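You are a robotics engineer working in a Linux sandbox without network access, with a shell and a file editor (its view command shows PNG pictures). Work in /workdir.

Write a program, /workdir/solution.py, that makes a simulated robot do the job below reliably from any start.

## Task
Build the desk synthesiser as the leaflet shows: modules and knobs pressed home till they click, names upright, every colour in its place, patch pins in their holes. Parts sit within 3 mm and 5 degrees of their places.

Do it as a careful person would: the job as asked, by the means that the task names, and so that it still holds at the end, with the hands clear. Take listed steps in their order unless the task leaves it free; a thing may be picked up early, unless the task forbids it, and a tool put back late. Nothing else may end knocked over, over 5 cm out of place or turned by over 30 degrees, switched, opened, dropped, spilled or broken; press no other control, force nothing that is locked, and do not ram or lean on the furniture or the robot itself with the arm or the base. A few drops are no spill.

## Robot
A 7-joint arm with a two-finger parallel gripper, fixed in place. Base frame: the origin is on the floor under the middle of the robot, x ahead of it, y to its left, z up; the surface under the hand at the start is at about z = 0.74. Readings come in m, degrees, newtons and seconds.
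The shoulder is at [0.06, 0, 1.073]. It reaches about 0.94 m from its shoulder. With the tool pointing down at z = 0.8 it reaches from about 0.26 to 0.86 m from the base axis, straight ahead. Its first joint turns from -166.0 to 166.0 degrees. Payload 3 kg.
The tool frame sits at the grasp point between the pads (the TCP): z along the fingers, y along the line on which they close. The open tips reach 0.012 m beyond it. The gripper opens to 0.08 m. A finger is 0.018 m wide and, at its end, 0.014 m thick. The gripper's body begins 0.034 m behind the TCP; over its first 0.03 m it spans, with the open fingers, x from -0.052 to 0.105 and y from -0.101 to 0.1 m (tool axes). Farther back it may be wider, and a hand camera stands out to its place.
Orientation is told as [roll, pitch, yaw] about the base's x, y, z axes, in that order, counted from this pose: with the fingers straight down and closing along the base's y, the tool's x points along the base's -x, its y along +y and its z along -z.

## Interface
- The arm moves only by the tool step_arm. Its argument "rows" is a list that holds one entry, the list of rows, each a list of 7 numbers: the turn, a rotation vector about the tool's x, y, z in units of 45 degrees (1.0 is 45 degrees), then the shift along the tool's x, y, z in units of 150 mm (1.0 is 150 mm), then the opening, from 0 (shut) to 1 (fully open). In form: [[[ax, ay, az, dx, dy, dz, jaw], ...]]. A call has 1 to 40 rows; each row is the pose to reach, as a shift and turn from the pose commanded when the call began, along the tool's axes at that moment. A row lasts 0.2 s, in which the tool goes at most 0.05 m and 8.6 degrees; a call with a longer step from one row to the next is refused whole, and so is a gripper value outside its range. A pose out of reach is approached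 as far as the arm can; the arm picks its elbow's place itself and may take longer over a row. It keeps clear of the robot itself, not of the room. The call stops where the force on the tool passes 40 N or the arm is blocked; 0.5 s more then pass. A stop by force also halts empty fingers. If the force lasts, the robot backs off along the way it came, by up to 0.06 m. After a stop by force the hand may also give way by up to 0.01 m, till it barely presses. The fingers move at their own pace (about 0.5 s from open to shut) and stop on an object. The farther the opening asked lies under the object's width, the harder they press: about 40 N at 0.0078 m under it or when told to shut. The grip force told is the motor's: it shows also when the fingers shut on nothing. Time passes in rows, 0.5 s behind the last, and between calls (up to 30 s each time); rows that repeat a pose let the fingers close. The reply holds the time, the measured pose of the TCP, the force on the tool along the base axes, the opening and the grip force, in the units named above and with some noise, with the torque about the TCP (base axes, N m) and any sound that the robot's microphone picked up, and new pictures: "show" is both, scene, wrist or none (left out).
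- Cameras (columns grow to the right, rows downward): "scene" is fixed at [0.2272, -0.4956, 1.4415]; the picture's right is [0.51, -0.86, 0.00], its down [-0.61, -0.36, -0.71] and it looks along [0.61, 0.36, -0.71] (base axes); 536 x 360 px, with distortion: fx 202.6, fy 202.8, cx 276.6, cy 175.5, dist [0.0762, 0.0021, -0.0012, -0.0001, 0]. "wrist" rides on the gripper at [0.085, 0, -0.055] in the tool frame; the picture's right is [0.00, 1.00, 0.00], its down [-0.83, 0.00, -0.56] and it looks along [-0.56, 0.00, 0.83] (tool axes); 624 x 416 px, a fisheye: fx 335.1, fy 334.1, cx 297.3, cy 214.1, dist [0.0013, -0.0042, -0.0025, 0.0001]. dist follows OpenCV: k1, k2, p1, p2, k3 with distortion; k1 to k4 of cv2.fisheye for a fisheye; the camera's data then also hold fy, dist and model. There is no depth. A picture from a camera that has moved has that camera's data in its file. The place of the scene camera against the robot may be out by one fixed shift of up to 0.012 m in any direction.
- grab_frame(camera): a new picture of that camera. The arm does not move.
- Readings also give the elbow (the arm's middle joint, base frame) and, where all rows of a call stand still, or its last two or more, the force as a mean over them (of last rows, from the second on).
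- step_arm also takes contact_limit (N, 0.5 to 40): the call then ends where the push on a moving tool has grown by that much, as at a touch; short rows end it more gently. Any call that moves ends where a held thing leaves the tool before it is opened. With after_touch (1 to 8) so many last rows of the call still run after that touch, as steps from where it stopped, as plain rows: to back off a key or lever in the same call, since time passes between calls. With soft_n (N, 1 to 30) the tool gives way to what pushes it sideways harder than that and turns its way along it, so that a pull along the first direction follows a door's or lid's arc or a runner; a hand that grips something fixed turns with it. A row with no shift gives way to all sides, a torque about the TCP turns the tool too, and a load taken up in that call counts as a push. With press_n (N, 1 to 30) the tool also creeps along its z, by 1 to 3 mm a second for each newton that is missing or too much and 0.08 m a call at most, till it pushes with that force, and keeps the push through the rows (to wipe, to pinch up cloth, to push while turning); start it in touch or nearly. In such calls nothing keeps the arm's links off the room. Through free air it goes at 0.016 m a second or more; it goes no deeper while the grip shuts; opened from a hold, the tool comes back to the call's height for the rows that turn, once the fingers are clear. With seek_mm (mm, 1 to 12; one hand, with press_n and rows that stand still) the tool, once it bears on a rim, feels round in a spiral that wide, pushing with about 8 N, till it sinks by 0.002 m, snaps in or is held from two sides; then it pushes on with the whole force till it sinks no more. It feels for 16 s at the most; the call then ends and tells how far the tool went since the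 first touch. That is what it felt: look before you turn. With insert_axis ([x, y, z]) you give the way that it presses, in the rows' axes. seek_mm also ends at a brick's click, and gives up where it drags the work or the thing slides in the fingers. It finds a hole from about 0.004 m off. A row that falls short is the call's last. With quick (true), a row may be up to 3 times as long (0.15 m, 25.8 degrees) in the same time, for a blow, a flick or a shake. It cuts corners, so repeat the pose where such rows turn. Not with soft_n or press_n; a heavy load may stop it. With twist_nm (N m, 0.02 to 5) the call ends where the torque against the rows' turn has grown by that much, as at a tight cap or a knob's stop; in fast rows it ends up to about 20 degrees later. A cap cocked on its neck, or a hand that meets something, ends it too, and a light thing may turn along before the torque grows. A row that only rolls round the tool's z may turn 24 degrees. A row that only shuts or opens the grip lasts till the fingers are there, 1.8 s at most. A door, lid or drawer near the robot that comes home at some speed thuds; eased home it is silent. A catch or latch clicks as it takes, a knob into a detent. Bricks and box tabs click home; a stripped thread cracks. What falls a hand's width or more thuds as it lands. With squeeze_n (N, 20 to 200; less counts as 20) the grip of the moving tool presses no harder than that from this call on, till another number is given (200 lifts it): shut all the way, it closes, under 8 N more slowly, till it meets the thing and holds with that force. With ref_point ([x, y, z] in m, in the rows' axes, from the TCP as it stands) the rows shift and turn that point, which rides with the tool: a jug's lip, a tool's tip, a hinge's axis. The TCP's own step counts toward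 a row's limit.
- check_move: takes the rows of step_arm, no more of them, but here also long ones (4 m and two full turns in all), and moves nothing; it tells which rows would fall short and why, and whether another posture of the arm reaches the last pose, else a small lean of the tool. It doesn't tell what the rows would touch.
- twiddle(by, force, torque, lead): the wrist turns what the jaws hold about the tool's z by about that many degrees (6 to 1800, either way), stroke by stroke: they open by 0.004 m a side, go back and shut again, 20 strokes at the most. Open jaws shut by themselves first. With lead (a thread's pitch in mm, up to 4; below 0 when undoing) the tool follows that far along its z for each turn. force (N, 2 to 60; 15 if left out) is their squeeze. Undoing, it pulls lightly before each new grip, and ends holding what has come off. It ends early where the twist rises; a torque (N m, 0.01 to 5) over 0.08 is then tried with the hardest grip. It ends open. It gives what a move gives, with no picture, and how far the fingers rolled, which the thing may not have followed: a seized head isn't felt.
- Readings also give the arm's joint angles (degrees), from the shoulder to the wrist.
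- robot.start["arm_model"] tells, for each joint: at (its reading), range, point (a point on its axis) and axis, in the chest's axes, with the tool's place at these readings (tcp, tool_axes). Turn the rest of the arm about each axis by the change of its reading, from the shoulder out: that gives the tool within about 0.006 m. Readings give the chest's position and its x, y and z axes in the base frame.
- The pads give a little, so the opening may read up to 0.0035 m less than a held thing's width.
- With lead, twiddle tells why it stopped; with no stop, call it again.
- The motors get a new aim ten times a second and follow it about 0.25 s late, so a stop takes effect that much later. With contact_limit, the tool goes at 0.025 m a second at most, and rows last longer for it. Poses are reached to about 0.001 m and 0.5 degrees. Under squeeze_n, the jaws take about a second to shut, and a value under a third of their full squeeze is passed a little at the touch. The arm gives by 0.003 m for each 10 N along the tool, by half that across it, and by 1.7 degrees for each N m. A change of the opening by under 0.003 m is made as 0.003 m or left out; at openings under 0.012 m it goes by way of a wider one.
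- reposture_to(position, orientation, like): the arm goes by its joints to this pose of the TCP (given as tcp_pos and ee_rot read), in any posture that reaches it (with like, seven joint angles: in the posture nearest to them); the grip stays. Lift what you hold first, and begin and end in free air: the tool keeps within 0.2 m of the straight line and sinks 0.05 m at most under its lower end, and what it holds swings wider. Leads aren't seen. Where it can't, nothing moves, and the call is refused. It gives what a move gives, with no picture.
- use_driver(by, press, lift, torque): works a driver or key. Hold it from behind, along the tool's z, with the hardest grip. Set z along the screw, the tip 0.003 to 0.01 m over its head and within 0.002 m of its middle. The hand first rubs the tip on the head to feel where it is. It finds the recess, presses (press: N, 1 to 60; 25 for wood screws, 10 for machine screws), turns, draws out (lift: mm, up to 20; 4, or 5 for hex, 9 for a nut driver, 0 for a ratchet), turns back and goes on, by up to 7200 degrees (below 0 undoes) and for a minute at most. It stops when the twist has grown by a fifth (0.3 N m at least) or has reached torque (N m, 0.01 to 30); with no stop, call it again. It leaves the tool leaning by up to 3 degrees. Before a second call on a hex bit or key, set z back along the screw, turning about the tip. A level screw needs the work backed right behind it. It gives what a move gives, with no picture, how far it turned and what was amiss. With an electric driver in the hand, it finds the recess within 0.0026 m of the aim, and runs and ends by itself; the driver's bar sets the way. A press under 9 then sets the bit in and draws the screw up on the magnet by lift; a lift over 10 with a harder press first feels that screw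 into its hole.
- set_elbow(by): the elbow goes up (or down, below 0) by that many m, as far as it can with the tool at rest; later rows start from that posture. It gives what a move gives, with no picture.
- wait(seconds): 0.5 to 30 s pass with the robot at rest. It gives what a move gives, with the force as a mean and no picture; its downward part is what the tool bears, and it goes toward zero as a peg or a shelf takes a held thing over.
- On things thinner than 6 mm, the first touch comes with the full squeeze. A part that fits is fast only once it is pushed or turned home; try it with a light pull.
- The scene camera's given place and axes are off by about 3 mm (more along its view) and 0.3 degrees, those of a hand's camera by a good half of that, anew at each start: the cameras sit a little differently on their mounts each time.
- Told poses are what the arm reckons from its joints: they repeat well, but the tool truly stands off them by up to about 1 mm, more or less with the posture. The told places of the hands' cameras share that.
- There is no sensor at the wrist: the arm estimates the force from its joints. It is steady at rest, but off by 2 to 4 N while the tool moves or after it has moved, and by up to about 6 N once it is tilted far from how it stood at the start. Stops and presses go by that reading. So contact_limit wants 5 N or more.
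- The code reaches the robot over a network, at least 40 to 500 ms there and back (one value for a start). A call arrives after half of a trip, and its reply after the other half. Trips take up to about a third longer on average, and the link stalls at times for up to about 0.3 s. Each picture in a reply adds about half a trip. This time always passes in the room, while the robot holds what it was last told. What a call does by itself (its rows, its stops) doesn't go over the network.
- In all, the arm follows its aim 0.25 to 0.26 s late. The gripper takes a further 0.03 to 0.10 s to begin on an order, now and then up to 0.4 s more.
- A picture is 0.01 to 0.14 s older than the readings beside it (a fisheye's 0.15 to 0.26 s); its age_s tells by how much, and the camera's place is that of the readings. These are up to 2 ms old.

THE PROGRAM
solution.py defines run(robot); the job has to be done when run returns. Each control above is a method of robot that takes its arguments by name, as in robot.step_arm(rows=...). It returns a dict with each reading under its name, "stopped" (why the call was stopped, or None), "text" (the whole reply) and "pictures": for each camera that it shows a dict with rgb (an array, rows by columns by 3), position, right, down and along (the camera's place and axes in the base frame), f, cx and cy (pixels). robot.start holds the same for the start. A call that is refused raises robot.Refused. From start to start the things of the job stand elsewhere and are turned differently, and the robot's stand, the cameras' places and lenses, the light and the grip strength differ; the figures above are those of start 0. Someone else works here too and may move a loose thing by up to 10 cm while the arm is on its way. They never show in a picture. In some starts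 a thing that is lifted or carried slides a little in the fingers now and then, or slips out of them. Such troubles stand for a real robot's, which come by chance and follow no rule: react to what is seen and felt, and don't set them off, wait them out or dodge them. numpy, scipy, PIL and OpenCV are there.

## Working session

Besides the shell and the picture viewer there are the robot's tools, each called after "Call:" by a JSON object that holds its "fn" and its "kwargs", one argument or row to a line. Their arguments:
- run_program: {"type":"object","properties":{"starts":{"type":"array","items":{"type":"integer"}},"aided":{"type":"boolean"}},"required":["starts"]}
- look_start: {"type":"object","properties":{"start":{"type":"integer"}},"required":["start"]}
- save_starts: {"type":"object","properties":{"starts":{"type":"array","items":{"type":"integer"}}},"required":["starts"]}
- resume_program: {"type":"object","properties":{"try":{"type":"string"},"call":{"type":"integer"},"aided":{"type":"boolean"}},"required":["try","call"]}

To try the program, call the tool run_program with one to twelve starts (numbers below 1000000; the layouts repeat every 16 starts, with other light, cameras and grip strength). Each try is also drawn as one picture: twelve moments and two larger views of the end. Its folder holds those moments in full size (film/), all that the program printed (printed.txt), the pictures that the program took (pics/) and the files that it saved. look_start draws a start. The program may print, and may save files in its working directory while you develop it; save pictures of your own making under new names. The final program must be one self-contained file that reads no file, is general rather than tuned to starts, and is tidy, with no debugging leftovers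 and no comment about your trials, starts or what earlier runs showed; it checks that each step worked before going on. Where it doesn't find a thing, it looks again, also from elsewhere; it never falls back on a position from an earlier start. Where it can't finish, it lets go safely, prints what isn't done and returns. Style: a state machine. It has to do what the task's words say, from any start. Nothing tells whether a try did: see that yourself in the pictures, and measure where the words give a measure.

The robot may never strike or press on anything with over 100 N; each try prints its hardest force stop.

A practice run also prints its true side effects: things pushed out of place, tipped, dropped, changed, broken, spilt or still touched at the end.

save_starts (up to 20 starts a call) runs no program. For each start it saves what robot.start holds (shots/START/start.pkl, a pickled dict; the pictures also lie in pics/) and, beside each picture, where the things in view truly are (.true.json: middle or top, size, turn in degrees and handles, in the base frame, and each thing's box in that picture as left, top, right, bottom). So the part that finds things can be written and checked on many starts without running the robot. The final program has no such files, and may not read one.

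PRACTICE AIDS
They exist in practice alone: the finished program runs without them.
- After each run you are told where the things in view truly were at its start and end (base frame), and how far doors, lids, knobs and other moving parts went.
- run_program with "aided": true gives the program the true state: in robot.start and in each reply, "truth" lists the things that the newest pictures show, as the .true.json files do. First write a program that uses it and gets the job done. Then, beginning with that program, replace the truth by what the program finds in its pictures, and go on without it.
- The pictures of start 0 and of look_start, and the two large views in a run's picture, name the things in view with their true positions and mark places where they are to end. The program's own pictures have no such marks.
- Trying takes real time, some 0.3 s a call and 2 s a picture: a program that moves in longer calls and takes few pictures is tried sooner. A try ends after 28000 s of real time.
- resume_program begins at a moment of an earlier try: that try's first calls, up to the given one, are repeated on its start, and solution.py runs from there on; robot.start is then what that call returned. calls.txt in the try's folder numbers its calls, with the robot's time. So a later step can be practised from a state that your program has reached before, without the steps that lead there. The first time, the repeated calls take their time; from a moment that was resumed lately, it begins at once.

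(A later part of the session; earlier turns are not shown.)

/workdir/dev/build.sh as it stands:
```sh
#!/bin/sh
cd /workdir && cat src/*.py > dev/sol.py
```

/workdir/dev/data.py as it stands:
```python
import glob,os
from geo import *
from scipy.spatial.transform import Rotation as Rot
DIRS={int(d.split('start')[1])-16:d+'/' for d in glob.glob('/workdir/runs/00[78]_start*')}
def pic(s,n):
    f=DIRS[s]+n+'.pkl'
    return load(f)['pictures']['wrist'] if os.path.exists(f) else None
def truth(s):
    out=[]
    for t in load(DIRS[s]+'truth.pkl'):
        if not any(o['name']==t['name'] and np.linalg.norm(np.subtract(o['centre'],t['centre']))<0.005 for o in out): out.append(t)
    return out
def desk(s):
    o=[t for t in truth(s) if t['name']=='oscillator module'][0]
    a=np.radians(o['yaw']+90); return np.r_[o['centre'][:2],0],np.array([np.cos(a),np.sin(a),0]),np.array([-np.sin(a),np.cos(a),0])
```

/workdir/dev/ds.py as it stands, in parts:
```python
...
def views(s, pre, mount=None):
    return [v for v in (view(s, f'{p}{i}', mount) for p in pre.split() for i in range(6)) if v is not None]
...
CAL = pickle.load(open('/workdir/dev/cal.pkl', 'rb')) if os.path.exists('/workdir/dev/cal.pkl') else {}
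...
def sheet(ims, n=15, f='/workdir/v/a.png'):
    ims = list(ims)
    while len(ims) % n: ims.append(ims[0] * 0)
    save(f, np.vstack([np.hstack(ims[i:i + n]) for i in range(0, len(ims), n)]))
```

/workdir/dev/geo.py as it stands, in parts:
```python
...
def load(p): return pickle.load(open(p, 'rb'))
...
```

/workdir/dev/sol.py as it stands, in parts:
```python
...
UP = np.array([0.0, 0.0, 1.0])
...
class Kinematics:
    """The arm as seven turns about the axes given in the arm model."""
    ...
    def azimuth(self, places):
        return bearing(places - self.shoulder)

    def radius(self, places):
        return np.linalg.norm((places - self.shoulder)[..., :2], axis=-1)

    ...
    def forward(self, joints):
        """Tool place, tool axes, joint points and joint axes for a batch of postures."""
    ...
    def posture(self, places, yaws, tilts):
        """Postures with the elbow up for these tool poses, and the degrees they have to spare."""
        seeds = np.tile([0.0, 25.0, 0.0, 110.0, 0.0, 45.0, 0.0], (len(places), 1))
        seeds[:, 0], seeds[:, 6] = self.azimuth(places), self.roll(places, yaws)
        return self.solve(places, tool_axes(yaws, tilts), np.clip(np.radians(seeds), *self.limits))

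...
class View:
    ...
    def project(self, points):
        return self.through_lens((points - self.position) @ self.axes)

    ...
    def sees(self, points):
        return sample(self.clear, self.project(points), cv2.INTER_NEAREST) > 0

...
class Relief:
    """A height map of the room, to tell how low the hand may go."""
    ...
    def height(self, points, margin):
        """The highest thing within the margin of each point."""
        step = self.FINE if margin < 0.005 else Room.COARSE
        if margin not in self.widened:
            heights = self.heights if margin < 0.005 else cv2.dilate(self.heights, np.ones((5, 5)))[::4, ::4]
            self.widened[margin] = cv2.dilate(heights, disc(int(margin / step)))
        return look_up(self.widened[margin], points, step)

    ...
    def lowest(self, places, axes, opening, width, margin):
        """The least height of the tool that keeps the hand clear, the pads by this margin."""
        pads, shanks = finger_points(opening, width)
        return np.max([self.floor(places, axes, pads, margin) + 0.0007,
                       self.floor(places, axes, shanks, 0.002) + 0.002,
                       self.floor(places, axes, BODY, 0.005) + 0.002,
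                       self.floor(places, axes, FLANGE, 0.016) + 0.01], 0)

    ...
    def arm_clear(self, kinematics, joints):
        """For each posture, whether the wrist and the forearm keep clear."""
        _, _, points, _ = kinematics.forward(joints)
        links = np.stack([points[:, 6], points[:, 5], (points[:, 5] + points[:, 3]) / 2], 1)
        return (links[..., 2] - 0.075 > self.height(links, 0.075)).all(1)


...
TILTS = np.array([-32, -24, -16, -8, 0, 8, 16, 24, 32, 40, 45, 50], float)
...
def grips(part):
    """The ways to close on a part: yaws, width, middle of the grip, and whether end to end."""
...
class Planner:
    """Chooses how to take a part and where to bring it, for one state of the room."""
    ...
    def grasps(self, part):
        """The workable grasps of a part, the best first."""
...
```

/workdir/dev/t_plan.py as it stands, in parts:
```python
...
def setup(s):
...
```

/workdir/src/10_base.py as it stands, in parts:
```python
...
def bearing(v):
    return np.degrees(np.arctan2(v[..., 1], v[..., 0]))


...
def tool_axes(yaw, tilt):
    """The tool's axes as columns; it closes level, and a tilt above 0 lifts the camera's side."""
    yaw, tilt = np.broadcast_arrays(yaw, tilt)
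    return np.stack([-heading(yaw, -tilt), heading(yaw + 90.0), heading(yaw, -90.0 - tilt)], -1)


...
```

```bash
cd /workdir && cat src/40_room.py src/45_plan.py
```

```text
# ---------------------------------------------------------------------------------- the room

AREA = Frame(0.45, 0.10, DESK, 0.0)
AREA_HALF = np.array([0.70, 0.95])


def sweep_levels(views, step):
    """Stereo on level planes: for each cell of the area, the height at which the views agree."""
    levels = np.concatenate([DESK + np.arange(-0.06, 0.14, 0.005), DESK + np.arange(0.14, 0.32, 0.01)])
    x, y = plan_axes(AREA_HALF, step)
    shape = (len(levels), len(y), len(x))
    total, squares, count = (np.zeros(shape, np.float32) for _ in range(3))
    for view in views:
        height = view.position[2] - DESK
        grey = cv2.GaussianBlur(view.log.mean(2), (0, 0), 0.35 * step * view.focal[0] / height)
        aim = (view.on_level(view.middle - (0, 30), DESK) + view.position)[:2] / 2 - AREA.row[:2]
        columns, rows = (np.flatnonzero(np.abs(axis - at) < 1.1 * height) for axis, at in zip((x, y), aim))
        if min(len(columns), len(rows)) < 9:
            continue
        window = np.s_[rows[0]:rows[-1] + 1, columns[0]:columns[-1] + 1]
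        ground = np.dstack([*np.meshgrid(AREA.x + x[columns], AREA.y + y[rows]), np.zeros((len(rows), len(columns)))])
        for k in np.flatnonzero(levels < DESK + 0.65 * height):
            pixels = view.project(ground + levels[k] * UP)
            plan = sample(grey, pixels)
            plan -= cv2.blur(plan, (7, 7))
            seen = cv2.erode(sample(view.clear, pixels, cv2.INTER_NEAREST), np.ones((7, 7)))
            plan *= seen / np.sqrt(cv2.blur(plan * plan, (7, 7)) + 1e-5)
            total[k][window] += plan
            squares[k][window] += plan * plan
            count[k][window] += seen
    agreement = (total ** 2 - squares) / (count * (count - 1) + 2)
    agreement = np.array([cv2.blur(layer, (7, 7)) for layer in agreement])
    return levels[agreement.argmax(0)], agreement.max(0)


def disc(cells):
    return cv2.getStructuringElement(cv2.MORPH_ELLIPSE, (2 * cells + 1,) * 2)


def cells_of(points, step):
    """Column and row, with fractions, of these points in a map of the area."""
    return (np.asarray(points)[..., :2] - AREA.row[:2] + step * np.round(AREA_HALF / step)) / step


def look_up(image, points, step):
    cells = np.clip(np.rint(cells_of(points, step)).astype(int), 0, np.array(image.shape[::-1]) - 1)
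    return image[cells[..., 1], cells[..., 0]]


def fill(image, corners, step, value):
    cv2.fillConvexPoly(image, np.rint(16 * cells_of(corners, step)).astype(np.int32), value, shift=4)


def box(frame, half, x=0.0, y=0.0):
    return spread(frame.row, np.array([(-1, -1), (1, -1), (1, 1), (-1, 1)]) * half + (x, y))


def slabs(part):
    """A part as flat tops: pairs of a height and an outline."""
    frame = Frame(*part.centre, float(bearing(part.axis)))
    top = part.centre[2]
    if part.kind == 'module':
        return [(top, box(frame, MODULE_HALF[::-1])), (top + TAB_HEIGHT, box(frame, TAB_HALF[::-1])),
                *((top + SHAFT_HEIGHT, box(frame, (0.005, 0.005), x)) for x in SHAFTS)]
    pieces = [(0.0, RADIUS[part.kind], LENGTH[part.kind])]
    if part.kind == 'pin':
        pieces.append(((LENGTH['pin'] + TIP_LENGTH) / 2, TIP_RADIUS, TIP_LENGTH))
    rise, run = part.axis[2], np.linalg.norm(part.axis[:2])
    if part.standing:
        return [(top + rise * along + length / 2, part.centre + radius * heading(np.arange(0, 360, 22.5)))
                for along, radius, length in pieces]
    return [(top + rise * along + abs(rise) * length / 2 + radius,
             box(frame, (length / 2, radius), run * along)) for along, radius, length in pieces]


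class Room:
    """What is known of the desk, the furniture round it and the things on it."""

    COARSE = 0.004

    def __init__(self):
        shape = [len(axis) for axis in plan_axes(AREA_HALF, self.COARSE)][::-1]
        self.desk = np.ones(shape, np.uint8)
        self.furniture = np.full(shape, DESK, np.float32)
        self.case = None
        self.tray = None
        self.loose = []
        self.fitted = []

    def chart(self, views):
        """Finds the desk top and what stands higher round it."""
        level, agreement = sweep_levels(views, self.COARSE)
        sure = agreement > 0.3
        desk = cv2.morphologyEx(np.uint8(sure & (np.abs(level - DESK) < 0.012)), cv2.MORPH_OPEN, disc(2))
        for _, corners in self.tops():
            fill(desk, corners, self.COARSE, 1)
        labels, _ = ndimage.label(cv2.morphologyEx(desk, cv2.MORPH_CLOSE, disc(12)))
        self.desk = np.uint8(labels == look_up(labels, self.case.at(), self.COARSE))
        high = cv2.morphologyEx(np.uint8(sure & (level > DESK + 0.02)), cv2.MORPH_OPEN, disc(2))
        heights = cv2.medianBlur(np.float32(np.where(high, level, DESK)), 5)
        heights = cv2.morphologyEx(heights, cv2.MORPH_CLOSE, disc(6))
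        self.furniture = np.where(self.desk, np.float32(DESK), heights)

    def on_desk(self, point, beyond):
        """Whether the point lies on the desk or no farther than this beyond it."""
        return bool(look_up(cv2.dilate(self.desk, disc(round(beyond / self.COARSE))), point, self.COARSE))

    def ground_tops(self):
        tops = []
        if self.case:
            tops += [(MODULE_PANEL, box(self.case, (0.116, CASE_HALF[1]), -0.052)),
                     (PATCH_PANEL, box(self.case, CASE_HALF))]
            tops += [(DESK + 0.044, box(self.case, (0.006, CASE_HALF[1] + 0.001), x)) for x in (-0.174, 0.174)]
        if self.tray:
            middle = TRAY_HALF - RIM_WIDTH / 2
            tops += [(BOARD, box(self.tray, TRAY_HALF)), (BLOCK, box(self.tray, BLOCK_HALF, 0, BLOCK_Y))]
            for side in (-1, 1):
                tops += [(RIM, box(self.tray, (RIM_WIDTH / 2, TRAY_HALF[1]), side * middle[0])),
                         (RIM, box(self.tray, (TRAY_HALF[0], RIM_WIDTH / 2), 0, side * middle[1]))]
        return tops

    def tops(self, without=None):
        parts = [part for part in self.loose if part is not without]
        parts += [seat.part(self.case) for seat in self.fitted]
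        return self.ground_tops() + [slab for part in parts for slab in slabs(part)]

    def ground_under(self, point):
        """The height of the desk, tray or case at this point."""
        return max([DESK] + [z for z, corners in self.ground_tops() if cv2.pointPolygonTest(
            np.float32(corners[:, :2]), (float(point[0]), float(point[1])), False) >= 0])


def prism(corners, spans, step):
    """Points along a line in the tool's x and z, drawn out over these spans of its y."""
    corners = np.array(corners)
    edge = np.concatenate([np.linspace(a, b, 1 + math.ceil(np.linalg.norm(b - a) / step))
                           for a, b in zip(corners, corners[1:])])
    across = np.concatenate([np.linspace(a, b, 1 + math.ceil(abs(b - a) / step)) for a, b in spans])
    return np.array([(x, y, z) for x, z in edge for y in across])


def finger_points(opening, width):
    """Points of the pads and of the fingers above them, all the way from opening in to width."""
    def both(inner, outer):
        return [(side * (width / 2 + inner), side * (opening / 2 + outer)) for side in (-1, 1)]

    pads = prism([(-0.009, -0.008), (-0.009, 0.012), (0.009, 0.012), (0.009, -0.008)], both(0.0, 0.014), 0.002)
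    shanks = [prism([(-0.010, top), (-0.010, end), (0.010, end), (0.010, top)], both(0.004, outer), 0.004)
              for top, end, outer in ((-0.018, -0.011, 0.020), (-0.034, -0.018, 0.027))]
    return pads, np.concatenate(shanks)


BODY = np.concatenate([
    prism([(-0.030, -0.075), (-0.020, -0.034), (0.020, -0.034), (0.030, -0.075)], [(-0.102, 0.102)], 0.008),
    prism([(-0.052, -0.083), (-0.052, -0.047), (-0.025, -0.047)], [(-0.014, 0.014)], 0.007),
    prism([(0.030, -0.090), (0.080, -0.068), (0.097, -0.051), (0.116, -0.071)], [(-0.014, 0.014)], 0.007)])
FLANGE = prism([(-0.047, -0.19), (-0.047, -0.11), (0.047, -0.11), (0.047, -0.19)], [(-0.105, 0.105)], 0.02)


class Relief:
    """A height map of the room, to tell how low the hand may go."""

    FINE = 0.001

    def __init__(self, room, without=None):
        size = [len(axis) for axis in plan_axes(AREA_HALF, self.FINE)]
        self.heights = cv2.resize(room.furniture, size, interpolation=cv2.INTER_NEAREST)
        for z, corners in sorted(room.tops(without), key=lambda top: top[0]):
            fill(self.heights, corners, self.FINE, float(z))
        self.doubtful = np.where(room.desk, DESK, DESK + 0.16)
        self.widened = {}

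    def height(self, points, margin):
        """The highest thing within the margin of each point."""
        step = self.FINE if margin < 0.005 else Room.COARSE
        if margin not in self.widened:
            heights = self.heights if margin < 0.005 else cv2.dilate(self.heights, np.ones((5, 5)))[::4, ::4]
            self.widened[margin] = cv2.dilate(heights, disc(int(margin / step)))
        return look_up(self.widened[margin], points, step)

    def floor(self, places, axes, points, margin):
        """For each tool pose, the height of the tool at which one of these points would touch."""
        lows = []
        for first in range(0, len(places), 200):
            offsets = points @ axes[first:first + 200].transpose(0, 2, 1)
            lows.append((self.height(places[first:first + 200, None] + offsets, margin) - offsets[..., 2]).max(1))
        return np.concatenate(lows)

    def lowest(self, places, axes, opening, width, margin):
        """The least height of the tool that keeps the hand clear, the pads by this margin."""
        pads, shanks = finger_points(opening, width)
        return np.max([self.floor(places, axes, pads, margin) + 0.0007,
                       self.floor(places, axes, shanks, 0.002) + 0.002,
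                       self.floor(places, axes, BODY, 0.005) + 0.002,
                       self.floor(places, axes, FLANGE, 0.016) + 0.01], 0)

    def doubt(self, places, axes):
        """For each tool pose, the share of the hand that is low where the desk was not seen."""
        points = places[:, None] + np.concatenate([BODY[::7], FLANGE]) @ axes.transpose(0, 2, 1)
        return (points[..., 2] < look_up(self.doubtful, points, Room.COARSE)).mean(1)

    def arm_clear(self, kinematics, joints):
        """For each posture, whether the wrist and the forearm keep clear."""
        _, _, points, _ = kinematics.forward(joints)
        links = np.stack([points[:, 6], points[:, 5], (points[:, 5] + points[:, 3]) / 2], 1)
        return (links[..., 2] - 0.075 > self.height(links, 0.075)).all(1)


# ---------------------------------------------------------------------------------- planning

TILTS = np.array([-32, -24, -16, -8, 0, 8, 16, 24, 32, 40, 45, 50], float)
TILT_RANGE = (-47.0, 58.0)
LEAST_HOLD = 0.15
SPARE_DEGREES = 7.0
PIN_SHORTFALL = 0.004


@dataclass(eq=False)
class Seat:
    """A place in the case's frame and the part that belongs there."""
    name: str
    kind: str
    colour: str
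    x: float
    y: float
    base: 'Seat' = None
    tries: int = 0

    def part(self, case):
        """The part as it sits when it is home."""
        z = {'module': MODULE_PANEL, 'knob': MODULE_PANEL + 0.0024 + LENGTH['knob'] / 2,
             'pin': PATCH_PANEL + LENGTH['pin'] / 2}[self.kind]
        axis = heading(case.yaw + 90.0) if self.kind == 'module' else -UP
        return Part(self.kind, self.colour, case.at(self.x, self.y, z), axis, way_known=True)


@dataclass
class Grasp:
    """A tool pose on a part, and the part's centre and axis in the tool's frame once it is held."""
    pose: Pose
    opening: float
    width: float
    centre: np.ndarray
    axis: np.ndarray
    value: float

    @property
    def lean(self):
        """The tilt of the tool at which the part's axis points straight down."""
        return -math.degrees(math.atan2(self.axis[0], self.axis[2]))


def hold(part, places, axes, endwise):
    """How well the pads would cover the part, from 0 to 1, for each tool pose."""
    if part.kind == 'module':
        line_points = part.centre + np.linspace(0.002, TAB_HEIGHT, 14)[:, None] * UP
    else:
        line_points = part.centre + np.arange(0.0005 - LENGTH[part.kind] / 2, LENGTH[part.kind] / 2, 0.001)[:, None] * part.axis
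    x, _, z = np.moveaxis((line_points - places[:, None]) @ axes, -1, 0)
    depth = np.minimum(0.009 - np.abs(x), np.minimum(0.012 - z, z + 0.008))
    if endwise:
        return 0.6 * ramp(depth.min(1), 0.0005, 0.005)
    return np.minimum(1.0, np.clip(depth, 0, 0.004).sum(1) / 0.048)


def grips(part):
    """The ways to close on a part: yaws, width, middle of the grip, and whether end to end."""
    along = float(bearing(part.axis))
    if part.kind == 'module':
        return [((along, along + 180), 2 * TAB_HALF[0], part.centre, False)]
    if part.standing:
        return [(np.arange(0, 360, 15), 2 * RADIUS[part.kind], part.centre, False)]
    tip = TIP_LENGTH if part.kind == 'pin' else 0.0
    return [((along, along + 180), 2 * RADIUS[part.kind], part.centre, False),
            ((along - 90, along + 90), LENGTH[part.kind] + tip, part.centre + tip / 2 * part.axis, True)]


class Planner:
    """Chooses how to take a part and where to bring it, for one state of the room."""

    def __init__(self, kinematics, room, without=None):
        self.kinematics, self.room = kinematics, room
        self.relief = Relief(room, without)

    def comfort(self, places, yaws, tilts):
        """From 0 to 1 with the arm's ease in these poses, less for doubts; -inf where it can't."""
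        joints, spare = self.kinematics.posture(places, yaws, tilts)
        fine = (spare > SPARE_DEGREES) & self.relief.arm_clear(self.kinematics, joints)
        doubt = self.relief.doubt(places, tool_axes(yaws, tilts))
        return np.where(fine, ramp(spare, 0, 25) - ramp(doubt, 0, 0.3), -np.inf)

    def grasps(self, part):
        """The workable grasps of a part, the best first."""
        found = []
        for yaws, width, middle, endwise in grips(part):
            tips = (part.centre[2] + 0.003 if part.kind == 'module'
                    else part.foot + (0.004 if part.standing else 0.0007))
            yaw, tilt, shift = lattice(yaws, TILTS, np.arange(-0.016, 0.0161, 0.0016)).T
            axes = tool_axes(yaw, tilt)
            places = middle + shift[:, None] * heading(yaw)
            places[:, 2] = tips - 0.012 * axes[:, 2, 2] + 0.009 * np.abs(axes[:, 2, 0])
            best = hold(part, places, axes, endwise)
            keep = best > LEAST_HOLD
            if part.standing or part.kind == 'module':
                keep &= best > 0.85 * np.repeat(best.reshape(len(yaws) * len(TILTS), -1).max(1), len(best) // (len(yaws) * len(TILTS)))
            yaw, tilt, axes, places = yaw[keep], tilt[keep], axes[keep], places[keep]
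            comfort = self.comfort(places, yaw, tilt)
            keep = np.isfinite(comfort)
            if not keep.any():
                continue
            yaw, tilt, axes, places, comfort = (a[keep] for a in (yaw, tilt, axes, places, comfort))
            for play, bonus in ((0.010, 0.15), (0.005, 0.0)):
                tight, roomy = (places.copy() for _ in range(2))
                for raised, margin in ((tight, 0.001), (roomy, 0.003)):
                    raised[:, 2] = np.maximum(raised[:, 2], self.relief.lowest(places, axes, width + play, width, margin))
                firm = hold(part, tight, axes, endwise)
                off_centre = np.linalg.norm(np.cross(middle - tight, axes[:, :, 2]), axis=1)
                value = (np.sqrt(firm) + np.sqrt(hold(part, roomy, axes, endwise)) + bonus + 0.5 * comfort
                         - 0.003 * np.abs(tilt) - 10 * off_centre * (part.standing or part.kind == 'module'))
                for i in np.flatnonzero(firm > LEAST_HOLD):
                    found.append(Grasp(Pose(tight[i], yaw[i], tilt[i]), width + play, width,
                                       (part.centre - tight[i]) @ axes[i], part.axis @ axes[i], value[i]))
        return sorted(found, key=lambda grasp: -grasp.value)

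    def fitting(self, grasp, home):
        """The best tool pose that has the held part at its home, with its worth; or None."""
        if home.kind == 'module':
            turn = bearing(home.axis) - bearing(grasp.pose.axes @ grasp.axis)
            yaws, tilt = np.array([grasp.pose.yaw + turn]), grasp.pose.tilt
        elif abs(grasp.axis[1]) < 0.2 and TILT_RANGE[0] <= grasp.lean <= TILT_RANGE[1]:
            yaws, tilt = self.room.case.yaw + np.arange(0.0, 360.0, 15.0), grasp.lean
        else:
            return None
        tilts = np.full(len(yaws), tilt)
        axes = tool_axes(yaws, tilts)
        places = home.centre - axes @ grasp.centre
        tight, roomy = (places[:, 2] - self.relief.lowest(places, axes, grasp.width + play, grasp.width, margin)
                        for play, margin in ((0.005, 0.002), (0.008, 0.004)))
        allowed = PIN_SHORTFALL if home.kind == 'pin' else 0.0
        worth = 0.5 * self.comfort(places, yaws, tilts) + 0.5 * ramp(roomy, -0.006, 0.002)
        worth = np.where(tight >= -allowed, worth - 0.0002 * np.abs(wrap(yaws - grasp.pose.yaw)), -np.inf)
        best = worth.argmax()
        return (Pose(places[best], yaws[best], tilt), worth[best]) if np.isfinite(worth[best]) else None

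    def direct(self, grasps, home):
        """The best of these grasps with which the part can go straight home; or None."""
        best, best_value, tried = None, -np.inf, {}
        for grasp in grasps:
            if grasp.value + 1.0 <= best_value:
                break
            hang = (round(grasp.pose.yaw) if home.kind == 'module' else 0, round(grasp.lean),
                    *np.round(grasp.centre / 0.001))
            if hang not in tried:
                tried[hang] = self.fitting(grasp, home)
            if tried[hang] and grasp.value + tried[hang][1] > best_value:
                best, best_value = grasp, grasp.value + tried[hang][1]
        return best

    def spots(self):
        """Free level places on the tray and on the desk beside it, the roomiest first."""
        room = self.room
        flat = lattice(np.arange(-0.06, 0.25, 0.02), np.arange(-0.12, 0.03, 0.02))
        flat[:, 0] *= np.sign(room.tray.local(room.case.at())[0])
        points = spread(room.tray.row, flat[:, ::1])
        points[:, 2] = [room.ground_under(point) for point in points]
        inland = look_up(cv2.erode(room.desk, disc(12)), points, Room.COARSE) > 0
        points = points[inland & (points[:, 2] < RIM) & (self.relief.height(points, 0.028) < points[:, 2] + 0.001)]
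        space = sum(self.relief.height(points, margin) < points[:, 2] + 0.004 for margin in (0.04, 0.06, 0.075))
        reach = np.abs(self.kinematics.radius(points) - 0.55)
        return points[np.argsort(-space - 1.5 * (points[:, 2] > DESK) + 10 * reach)]

    def resting(self, grasp, part):
        """The best tool pose in which to put the held part down for a better grasp; or None.

        Gives the pose, the part as it will lie, and the cost of what is then still to do.
        """
        tilts = np.arange(-34.0, 51.0, 2.0)
        rises = np.degrees(np.arcsin(np.clip((tool_axes(0.0, tilts) @ grasp.axis)[:, 2], -1, 1)))
        attitudes = [(0.0, 0.5, 28.0), (90.0, 2.0, 3.0)] + [(-90.0, 0.0, 5.0)] * (part.kind == 'knob')
        costs = np.array([np.where(np.abs(rises - rise) <= slack, cost + np.abs(rises - rise) / 40, np.inf)
                          for rise, cost, slack in attitudes]) + np.abs(tilts) / 400
        attitude, index = np.unravel_index(costs.argmin(), costs.shape)
        spots = self.spots()[:12]
        if not np.isfinite(costs.min()) or not len(spots):
            return None
        rise, slope = attitudes[attitude][0], math.radians(rises[index])
        which, yaws = lattice(np.arange(len(spots)), np.arange(0.0, 360.0, 20.0)).T
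        ground, tilts = spots[which.astype(int)], np.full(len(yaws), tilts[index])
        axes = tool_axes(yaws, tilts)
        below = abs(math.sin(slope)) * LENGTH[part.kind] / 2 + math.cos(slope) * RADIUS[part.kind]
        places = ground + (below + 0.0007) * UP - axes @ grasp.centre
        fall = np.maximum(0, self.relief.lowest(places, axes, grasp.width + 0.008, grasp.width, 0.003) - places[:, 2])
        places[:, 2] += fall
        worth = np.where(fall < 0.006, 0.5 * self.comfort(places, yaws, tilts) - 100 * fall - 0.03 * which, -np.inf)
        directions = heading(bearing(axes @ grasp.axis), rise)
        centres = ground + (RADIUS[part.kind] if rise == 0 else LENGTH[part.kind] / 2) * UP
        if rise == 0:
            next_yaws, next_tilts = bearing(directions) + 180.0, np.full(len(yaws), 50.0)
            next_places = ground + 0.0165 * UP - 0.005 * directions
            blocked = np.max([self.relief.lowest(next_places, tool_axes(next_yaws + turn, next_tilts), 0.03, 0.012, 0.004)
                              for turn in (-8, 8)], 0) - next_places[:, 2]
            worth += np.maximum(self.comfort(next_places, next_yaws, next_tilts), -3) - 100 * np.maximum(blocked, 0)
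        best = worth.argmax()
        if not np.isfinite(worth[best]):
            return None
        lying = replace(part, centre=centres[best], axis=directions[best])
        return Pose(places[best], yaws[best], tilts[best]), lying, costs.min()

    def indirect(self, grasps, part):
        """The best of these grasps with which the part can be put down elsewhere; or None."""
        best, best_value, tried = None, -np.inf, {}
        for grasp in grasps:
            if grasp.value <= best_value or len(tried) >= 12:
                break
            hang = (round(grasp.lean / 4), round(grasp.axis[1]))
            if hang not in tried:
                tried[hang] = self.resting(grasp, part)
            if tried[hang] and grasp.value - tried[hang][2] > best_value:
                best, best_value = grasp, grasp.value - tried[hang][2]
        return best
```

```bash
cd /workdir && cat dev/ds.py dev/t_plan.py dev/t_parts.py dev/t_room.py; ls dev runs shots | head -100
```

```text
import data, pickle, os, time, sys
from sol import *
from geo import save
np.set_printoptions(suppress=True, precision=4, linewidth=200)
def view(s, n, mount=None):
    f = data.DIRS[s] + n + '.pkl'
    if not os.path.exists(f): return None
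    r = data.load(f); v = View(r['pictures']['wrist'], r['grip_width']); v.name = n
    if mount is not None: v.correct(mount)
    return v
def views(s, pre, mount=None):
    return [v for v in (view(s, f'{p}{i}', mount) for p in pre.split() for i in range(6)) if v is not None]
truth = data.truth
CAL = pickle.load(open('/workdir/dev/cal.pkl', 'rb')) if os.path.exists('/workdir/dev/cal.pkl') else {}
_W={}
def wviews(s, pre):
    m,row=CAL[s]
    if s not in _W: _W[s]=panel_colour(views(s,'cal',m),Frame(*row))
    V=views(s,pre,m)
    for v in V: v.balance(_W[s])
    return V
TRAY = pickle.load(open('/workdir/dev/tray2.pkl', 'rb'))
def draw_part(v, im, p, k=1, o=(0, 0), col=(255, 0, 255)):
    pts, _ = cylinder_edges(v, p.centre[None], p.axis[None], RADIUS[p.kind], LENGTH[p.kind])
    for u in (v.project(pts[0]) - o + .5) * k - .5: cv2.circle(im, tuple(np.round(u).astype(int).tolist()), 1, col, -1)
    if p.kind == 'pin':
        u = (v.project(p.centre + p.axis * 0.023) - o + .5) * k - .5; cv2.circle(im, tuple(np.round(u).astype(int).tolist()), 2, (0, 255, 255), -1)
def chip(v, p, txt='', half=24, k=2, draw=True):
    u = np.round(v.project(p.centre)).astype(int); o = u - half
    im = np.pad(v.rgb, ((half, half), (half, half), (0, 0)))[u[1]:u[1] + 2 * half, u[0]:u[0] + 2 * half]
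    if im.shape[:2] != (2 * half, 2 * half): im = np.zeros((2 * half, 2 * half, 3))
    im = cv2.resize(im.astype(np.uint8), None, fx=k, fy=k, interpolation=cv2.INTER_CUBIC)
    if draw: draw_part(v, im, p, k, o)
    cv2.putText(im, txt, (1, 10), 0, .36, (0, 0, 255)); return im
def sheet(ims, n=15, f='/workdir/v/a.png'):
    ims = list(ims)
    while len(ims) % n: ims.append(ims[0] * 0)
    save(f, np.vstack([np.hstack(ims[i:i + n]) for i in range(0, len(ims), n)]))
from ds import *
from multiprocessing import Pool
cv2.setNumThreads(1)
PARTS=pickle.load(open('parts.pkl','rb'))
def seats():
    S=[Seat(n,'module',c,BAYS[i],0) for i,(n,c,k) in enumerate(MODULES)]
    S+=[Seat(f'{n}{j}','knob',col,BAYS[i],SHAFTS[j]) for i,(n,c,k) in enumerate(MODULES) for j,col in enumerate(k)]
    S+=[Seat(h,'pin',c,*HOLES[4*'ABCD'.index(h[0])+int(h[1])-1]) for c,h in PINS]
    return S
def setup(s):
    K=Kinematics(pickle.load(open(f'../shots/{s}/start.pkl','rb'))); room=Room(); room.case=Frame(*CAL[s][1]); room.tray=Frame(*TRAY[s])
    for n,c,_ in MODULES:
        t=[t for t in truth(s) if n in t['name']][0]; room.loose.append(Part('module',c,np.array(t['centre'])+.005*UP,heading(t['yaw']+90),way_known=True))
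    for p in sorted(PARTS[s][0],key=lambda p:-p.quality):
        lim={'cream':.43,'black':.5}.get(p.colour,.6)
        if p.quality<lim or room.case.covers(p.centre,CASE_HALF) or not DESK-.003<p.foot<room.ground_under(p.centre)+.006 or any(np.linalg.norm(p.centre-o.centre)<.01 for o in room.loose): continue
        g=room.ground_under(p.centre)
        if abs(p.foot-g)<.0025: p.centre[2]-=p.foot-g
        if p.standing: p.axis=-UP if p.kind=='knob' or p.foot>.758 else UP
        p.way_known=True; room.loose.append(p)
    room.chart(views(s,'over cal sur mod',CAL[s][0]))
    return K,room
def one(s):
    K,room=setup(s); out=[]; t0=time.time()
    for seat in seats():
        C=[p for p in room.loose if p.kind==seat.kind and p.colour==seat.colour]
        if not C: room.fitted.append(seat); out.append('-'); continue
        p=C[0]; txt=''
        for it in range(3):
            pl=Planner(K,room,p); G=pl.grasps(p); d=pl.direct(G,seat.part(room.case))
            if d and (d.value>1.3 or it or p.kind=='module'):
                f=pl.fitting(d,seat.part(room.case)); txt+=f'D{d.pose.tilt:.0f}v{d.value:.1f}w{f[1]:.1f}'; break
            g=pl.indirect(G,p) if p.kind!='module' else None
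            if not g: txt+=f'FAIL{len(G)}(r{K.radius(p.centre):.2f},{room.tray.local(p.centre).round(3)},{wrap(bearing(p.axis)-room.tray.yaw):.0f},{p.axis[2]:.1f})'; break
            txt+=f"{'E' if abs(g.axis[1])>.5 else 'S'}{g.pose.tilt:.0f}v{g.value:.1f}>"
            q=pl.resting(g,p)[1]; room.loose[room.loose.index(p)]=q; p=q
        room.loose.remove(p); room.fitted.append(seat); out.append(txt)
    return out,time.time()-t0
if __name__=='__main__':
    L=list(map(int,sys.argv[1:])) or range(16)
    for s,(o,t) in zip(L,Pool(2).imap(one,L)):
        print(s,round(t),'M',*[x for x in o[:5] if not x.startswith('D0v2')],'K',*[x for x in o[5:14] if not x.startswith('D0v2') and x!='-'],'P',*o[14:],flush=True)
from ds import *
from multiprocessing import Pool
cv2.setNumThreads(1)
def one(s):
    t0=time.time(); V=wviews(s,'sur'); tray=Frame(*TRAY[s]); P=[]
    S=part_seeds(V,tray,(0.26,0.26))
    for col,seed in S:
        W=[v for v in V if v.sees(seed+0.015*heading(np.arange(0,360,60))).all()]
        W=sorted(W,key=lambda v:np.linalg.norm(v.position-seed))[:2]
        if len(W)<2: continue
        p=fit_part(W,col,seed); p.W=[v.name for v in W]; p.tip=0
        if p.kind=='pin':
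            p.tip=tip_lead(W,p)
            if p.tip<0: p.axis=-p.axis
        P.append(p)
    return P,time.time()-t0
if __name__=='__main__':
    R=Pool(2).map(one,range(16)); pickle.dump(R,open('parts.pkl','wb'))
    for s,(P,t) in enumerate(R):
        print(s,round(t),' | '.join(col[:3]+' '+' '.join(f"{p.kind[0]}{'S' if p.standing else 'L'}{int(p.quality*100)}" for p in sorted(P,key=lambda p:-p.quality)  if p.colour==col and p.quality>.3) for col in KINDS), len(P))
from ds import *
ims=[]
for s in map(int,sys.argv[1:]):
    t0=time.time(); z,q=sweep_levels(views(s,'over cal sur mod',CAL[s][0]),0.004); print(time.time()-t0)
    col=cv2.applyColorMap(np.clip((z-0.68)/0.3*255,0,255).astype(np.uint8),cv2.COLORMAP_JET)[...,::-1]*np.clip((q-.2)/.2,0,1)[...,None]
    ims.append(np.transpose(col,(1,0,2))[::-1,::-1].astype(np.uint8))
sheet(ims,3)
dev:
build.sh
cal.pkl
cc005.pkl
data.py
ds.py
geo.py
kin.py
lib0.py
m1.py
m2.py
mont.py
parts.pkl
sol.py
t1.py
t2.py
t3.py
t4.py
t5.py
t6.py
t_case.py
t_mod.py
t_parts.py
t_plan.py
t_room.py
t_tray.py
t_tray2.py
tray.pkl
tray2.pkl

runs:
002_start1
003_start15
004_start0
004_start15
004_start9
005_start15
006_start15
007_start16
007_start17
007_start18
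007_start19
007_start20
007_start21
007_start22
007_start23
008_start24
008_start25
008_start26
008_start27
008_start28
008_start29
008_start30
008_start31
009_start15
010_start15
011_start15
012_start15
013_start15
014_start15
015_start15

shots:
0
1
10
11
12
13
14
15
2
3
4
5
6
7
8
9
```

View /workdir/start0/pics/000_scene.png

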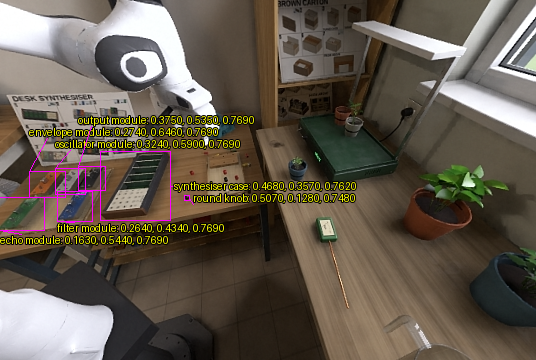

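View /workdir/start0/pics/000_wrist.png

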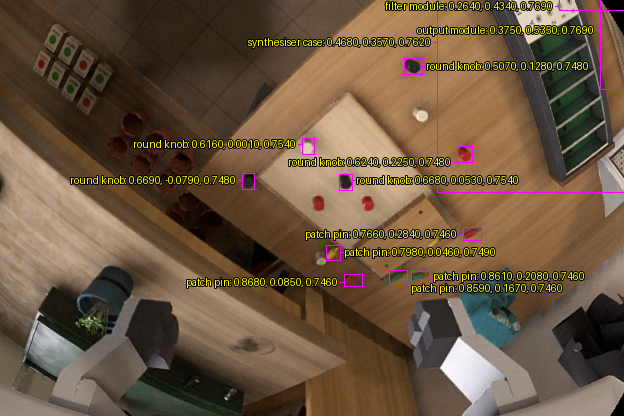

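```bash
cd /workdir/dev && sh build.sh && cat data.py geo.py && cat > t_f.py <<'E'
from t_plan import *
s=int(sys.argv[1]); K,room=setup(s)
print('tray',room.tray,'case',room.case)
for p in room.loose:
    if p.kind!='pin': continue
    pl=Planner(K,room,p); G=pl.grasps(p)
    print(p.colour,p.centre,'r',round(float(K.radius(p.centre)),2),'az',round(float(K.azimuth(p.centre))),'dir',round(float(bearing(p.axis))),len(G),'furn',pl.relief.height(p.centre[None],0.03),pl.relief.height(p.centre[None],0.1))
    if not G:
        for yaws,width,middle,endwise in grips(p):
            for y in yaws:
                pls=np.tile(middle+.006*UP,(len(TILTS),1)); ys=np.full(len(TILTS),y)
                j,sp=K.posture(pls,ys,TILTS)
                print('  yaw',round(y),endwise,'spare',sp.round(),'clear',pl.relief.arm_clear(K,j).astype(int),'low',(1000*(pl.relief.lowest(pls,tool_axes(ys,TILTS),width+.005,width,.001)-pls[:,2])).round())
E
python3 t_f.py 1; python3 t_f.py 2
```

```text
import glob,os
from geo import *
from scipy.spatial.transform import Rotation as Rot
DIRS={int(d.split('start')[1])-16:d+'/' for d in glob.glob('/workdir/runs/00[78]_start*')}
def pic(s,n):
    f=DIRS[s]+n+'.pkl'
    return load(f)['pictures']['wrist'] if os.path.exists(f) else None
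def truth(s):
    out=[]
    for t in load(DIRS[s]+'truth.pkl'):
        if not any(o['name']==t['name'] and np.linalg.norm(np.subtract(o['centre'],t['centre']))<0.005 for o in out): out.append(t)
    return out
def desk(s):
    o=[t for t in truth(s) if t['name']=='oscillator module'][0]
    a=np.radians(o['yaw']+90); return np.r_[o['centre'][:2],0],np.array([np.cos(a),np.sin(a),0]),np.array([-np.sin(a),np.cos(a),0])
import numpy as np, cv2, pickle
def project(c, P):
    P = np.asarray(P, float); d = P - c['position']
    x, y, z = d @ c['right'], d @ c['down'], d @ c['along']
    k = c['dist']
    if c['model'] == 'fisheye':
        r = np.hypot(x, y) + 1e-12; t = np.arctan2(r, z); t2 = t*t
        s = t * (1 + t2*(k[0] + t2*(k[1] + t2*(k[2] + t2*k[3])))) / r
        u, v = x*s, y*s
    else:
        x, y = x/z, y/z; r2 = x*x + y*y; g = 1 + r2*(k[0] + r2*(k[1] + r2*k[4]))
        u = x*g + 2*k[2]*x*y + k[3]*(r2 + 2*x*x); v = y*g + k[2]*(r2 + 2*y*y) + 2*k[3]*x*y
    return np.stack([c['f']*u + c['cx'], c['fy']*v + c['cy']], -1)
def ray(c, uv):
    uv = np.asarray(uv, float)
    u, v = (uv[..., 0] - c['cx'])/c['f'], (uv[..., 1] - c['cy'])/c['fy']; k = c['dist']
    if c['model'] == 'fisheye':
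        r = np.hypot(u, v) + 1e-12; t = r.copy()
        for _ in range(6):
            t2 = t*t; t = r / (1 + t2*(k[0] + t2*(k[1] + t2*(k[2] + t2*k[3]))))
        x, y, z = u/r*np.sin(t), v/r*np.sin(t), np.cos(t)
    else:
        x, y = u.copy(), v.copy()
        for _ in range(10):
            r2 = x*x + y*y; g = 1 + r2*(k[0] + r2*(k[1] + r2*k[4]))
            x, y = (u - 2*k[2]*x*y - k[3]*(r2 + 2*x*x))/g, (v - k[2]*(r2 + 2*y*y) - 2*k[3]*x*y)/g
        z = np.ones_like(x)
    d = x[..., None]*c['right'] + y[..., None]*c['down'] + z[..., None]*c['along']
    return d / np.linalg.norm(d, axis=-1, keepdims=True)
def on_plane(c, uv, z):
    d = ray(c, uv); return c['position'] + d * ((z - c['position'][2]) / d[..., 2])[..., None]
def triang(obs):
    A = np.zeros((3, 3)); b = np.zeros(3)
    for c, uv in obs:
        d = ray(c, np.array([uv]))[0]; M = np.eye(3) - np.outer(d, d); A += M; b += M @ c['position']
    return np.linalg.solve(A, b)
def ortho(c, o, ex, ey, w, h, res, interp=cv2.INTER_CUBIC):
    """picture of the plane about o: ex to the right, ey up"""
    nx, ny = int(w/res), int(h/res)
    X, Y = np.meshgrid((np.arange(nx) - (nx-1)/2)*res, -(np.arange(ny) - (ny-1)/2)*res)
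    P = np.asarray(o) + X[..., None]*np.asarray(ex) + Y[..., None]*np.asarray(ey)
    uv = project(c, P).astype(np.float32)
    return cv2.remap(c['rgb'], uv[..., 0], uv[..., 1], interp)
def load(p): return pickle.load(open(p, 'rb'))
def save(p, rgb): cv2.imwrite(p, np.ascontiguousarray(rgb[..., ::-1]))
tray Frame(x=np.float64(0.7115020029903308), y=np.float64(0.22948597948934188), z=np.float64(0.749), yaw=np.float64(327.20493032174676)) case Frame(x=np.float64(0.5158029713595463), y=np.float64(0.48234504479722984), z=np.float64(0.78), yaw=np.float64(314.4888659990726))
red [0.7426 0.218  0.7528] r 0.72 az 18 dir -117 428 furn [0.763] [0.763]
red [0.7245 0.42   0.746 ] r 0.79 az 32 dir 103 0 furn [0.749] [0.784]
  yaw 103 False spare [27. 26. 24. 20. 14.  2. -1. -1. -1. -1. -1. -1.] clear [0 0 0 0 0 0 0 0 0 0 0 0] low [20. 18. 18. 17. 16. 15. 14. 13. 12. 17. 20. 23.]
  yaw 283 False spare [-1. -1. -1.  2.  9. 15. 21. 26. 27. 27. 26. 25.] clear [0 0 0 0 0 0 0 0 0 0 0 0] low [12. 13. 14. 15. 16. 17. 18. 18. 20. 21. 24. 27.]
  yaw 13 True spare [36. 37. 36. 28. 12. -1. -1. -1. -1. -1. -1. -1.] clear [0 0 0 0 0 0 0 1 1 0 0 1] low [38. 23.  8.  2.  1.  8.  7.  6.  5.  4.  4. 12.]
  yaw 193 True spare [-1. -1. -1. -1. 12. 28. 36. 37. 36. 30. 24. 19.] clear [1 1 0 0 0 0 0 0 0 0 0 0] low [ 5.  6.  7.  8.  1.  2.  7. 12. 22. 31. 37. 44.]
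yellow [0.7732 0.189  0.7527] r 0.74 az 15 dir 164 479 furn [0.763] [0.763]
yellow [0.769  0.451  0.7461] r 0.84 az 32 dir -6 0 furn [0.74] [0.784]
  yaw -6 False spare [20. 11. -1. -1. -1. -1. -1. -1. -1. -1. -1. -1.] clear [0 0 0 0 1 0 1 1 1 1 1 1] low [38. 23.  4.  2.  1.  2.  3.  3.  4.  4.  3.  3.]
  yaw 174 False spare [-1. -1. -1. -1. -1. -1. -1. 11. 20. 22. 21. 17.] clear [1 1 1 0 0 0 0 0 0 0 0 0] low [ 4.  3.  3.  2.  1.  2.  3.  3.  4.  4.  6. 15.]
  yaw -96 True spare [-1. -1. -1. -1. -1. -1. -1. -1. -0.  9. 12. 13.] clear [1 1 0 0 0 0 0 0 1 0 0 0] low [ 4.  3.  3.  2.  1.  2.  3.  7. 12. 17. 24. 27.]
  yaw 84 True spare [ 0. -1. -1. -1. -1. -1. -1. -1. -1. -1. -1. -1.] clear [1 0 0 0 1 0 1 1 0 0 1 0] low [19.  7.  3.  2.  1.  2.  3.  3.  4.  4.  3.  3.]
green [0.6499 0.1121 0.7528] r 0.6 az 11 dir -97 152 furn [0.749] [0.763]
tray Frame(x=np.float64(0.674162830982416), y=np.float64(0.056928779436055524), z=np.float64(0.749), yaw=np.float64(315.1796677441492)) case Frame(x=np.float64(0.44083490524359387), y=np.float64(0.30563376241557344), z=np.float64(0.78), yaw=np.float64(237.7348794161111))
red [0.7498 0.2547 0.7465] r 0.74 az 20 dir 115 874 furn [0.74] [0.7617]
red [0.8114 0.0629 0.7462] r 0.75 az 5 dir -138 9 furn [0.761] [0.86]
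green [0.701  0.2006 0.7553] r 0.67 az 17 dir -118 32 furn [0.761] [0.763]
green [0.8239 0.0986 0.7553] r 0.77 az 7 dir 160 173 furn [0.761] [0.761]
yellow [0.7578 0.196  0.7468] r 0.72 az 16 dir 12 153 furn [0.761] [0.7617]
yellow [ 0.7685 -0.0374  0.746 ] r 0.71 az -3 dir 173 0 furn [0.92] [0.92]
  yaw 173 False spare [-1. -7. 26. 33. 33. 34. 35. 36. 24. 12.  5. -1.] clear [0 0 0 0 0 0 0 0 0 0 0 0] low [160. 158. 149. 139. 136. 134.  86.  86.  88.  87.  89.  90.]
  yaw 353 False spare [24. 36. 49. 47. 45. 40. 26. -7. -1. -1. -1. -1.] clear [0 0 0 0 0 0 0 0 0 0 0 0] low [106. 111. 116. 134. 136. 139. 149. 158. 160. 165. 167. 168.]
  yaw 83 True spare [42. 44. 45. 46. 46. 45. 44. 43. 40. 37. 35. 33.] clear [0 0 0 0 0 0 0 0 0 0 0 0] low [166. 164. 162. 157. 136. 135. 132. 176. 175. 173. 172. 173.]
  yaw 263 True spare [ 0.  4. 10. 17. 25. 33. 40. 44. 42. 40. 38. 36.] clear [0 0 0 0 0 0 0 0 0 0 0 0] low [175. 176. 132. 135. 136. 157. 162. 164. 166. 168. 169. 171.]
```

```bash
cd /workdir/dev && cat > t_room2.py <<'E'
from t_plan import *
def img(s):
    K,room=setup(s); z=cv2.dilate(Relief(room).heights,np.ones((3,3)))[::4,::4]
    col=cv2.applyColorMap(np.clip((z-0.70)/0.3*255,0,255).astype(np.uint8),cv2.COLORMAP_JET)[...,::-1].copy()
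    h,w=room.desk.shape; col=col[:h,:w]; col[(room.desk==0)&(z[:h,:w]<.741)]=0
    im=np.transpose(col,(1,0,2))[::-1,::-1].astype(np.uint8).copy()[20:300,40:400]; cv2.putText(im,str(s),(2,14),0,.5,(255,255,255)); return im
if __name__=='__main__': sheet(Pool(2).map(img,range(16)),4)
E
python3 t_room2.py
```

```text
(no output)
```

View /workdir/v/a.png

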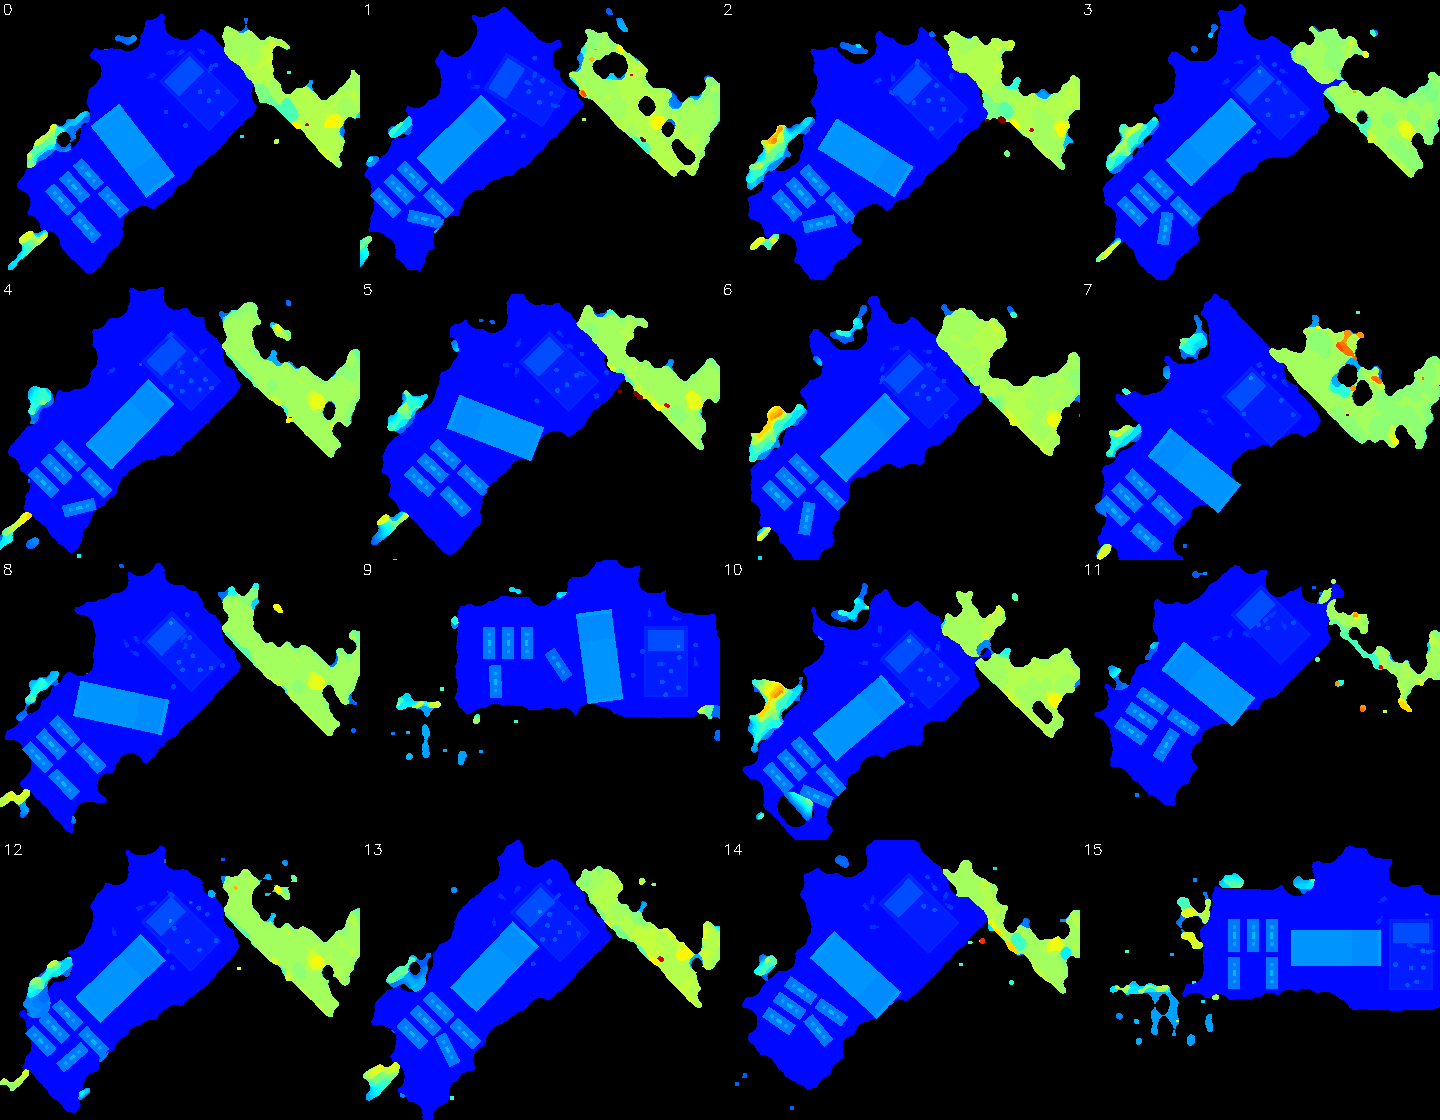

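```bash
cd /workdir/dev && cat > t_f2.py <<'E'
from t_plan import *
for s in range(16):
    K=Kinematics(pickle.load(open(f'../shots/{s}/start.pkl','rb'))); print(s,K.shoulder.round(3),end='; ')
K,room=setup(1)
p=np.array([[0.7245,0.42,0.752]]); j,sp=K.posture(p,np.array([103.]),np.array([-16.])); print(np.degrees(j)); print(K.forward(j)[2])
R=Relief(room); print(R.height(K.forward(j)[2][0],0.075))
V=views(2,'over sur',CAL[2][0]); ims=[]
for v in V:
    u=v.project(np.array([0.7685,-0.0374,0.746])); im=v.rgb.astype(np.uint8).copy(); cv2.circle(im,tuple(u.astype(int).tolist()),14,(255,0,255),1)
    if v.sees(np.array([[0.7685,-0.0374,0.746]]))[0]: ims.append(im)
sheet(ims[:4],2)
E
python3 t_f2.py
```

```text
0 [0.06  0.    1.073]; 1 [ 0.06  -0.     1.073]; 2 [0.06  0.    1.073]; 3 [ 0.06  -0.     1.073]; 4 [ 0.06  -0.     1.073]; 5 [ 0.06  -0.     1.073]; 6 [0.06  0.    1.073]; 7 [ 0.06  -0.     1.073]; 8 [0.06  0.    1.073]; 9 [ 0.06  -0.     1.073]; 10 [0.06  0.    1.073]; 11 [0.06  0.    1.073]; 12 [0.06  0.    1.073]; 13 [0.06  0.    1.073]; 14 [ 0.06  -0.     1.073]; 15 [ 0.06  -0.     1.073]; [[ 25.5611  69.0885   7.0743  57.6331  11.5998  49.837  -82.3688]]
[[[ 0.0599 -0.0001  1.0729]
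  [ 0.0599 -0.0001  1.0729]
  [ 0.3262  0.1272  1.1856]
  [ 0.3482  0.149   1.1092]
  [ 0.6549  0.3338  0.9477]
  [ 0.6549  0.3338  0.9477]
  [ 0.7307  0.3931  0.8481]]]
[0.74  0.74  0.74  0.74  0.784 0.784 0.784]
```

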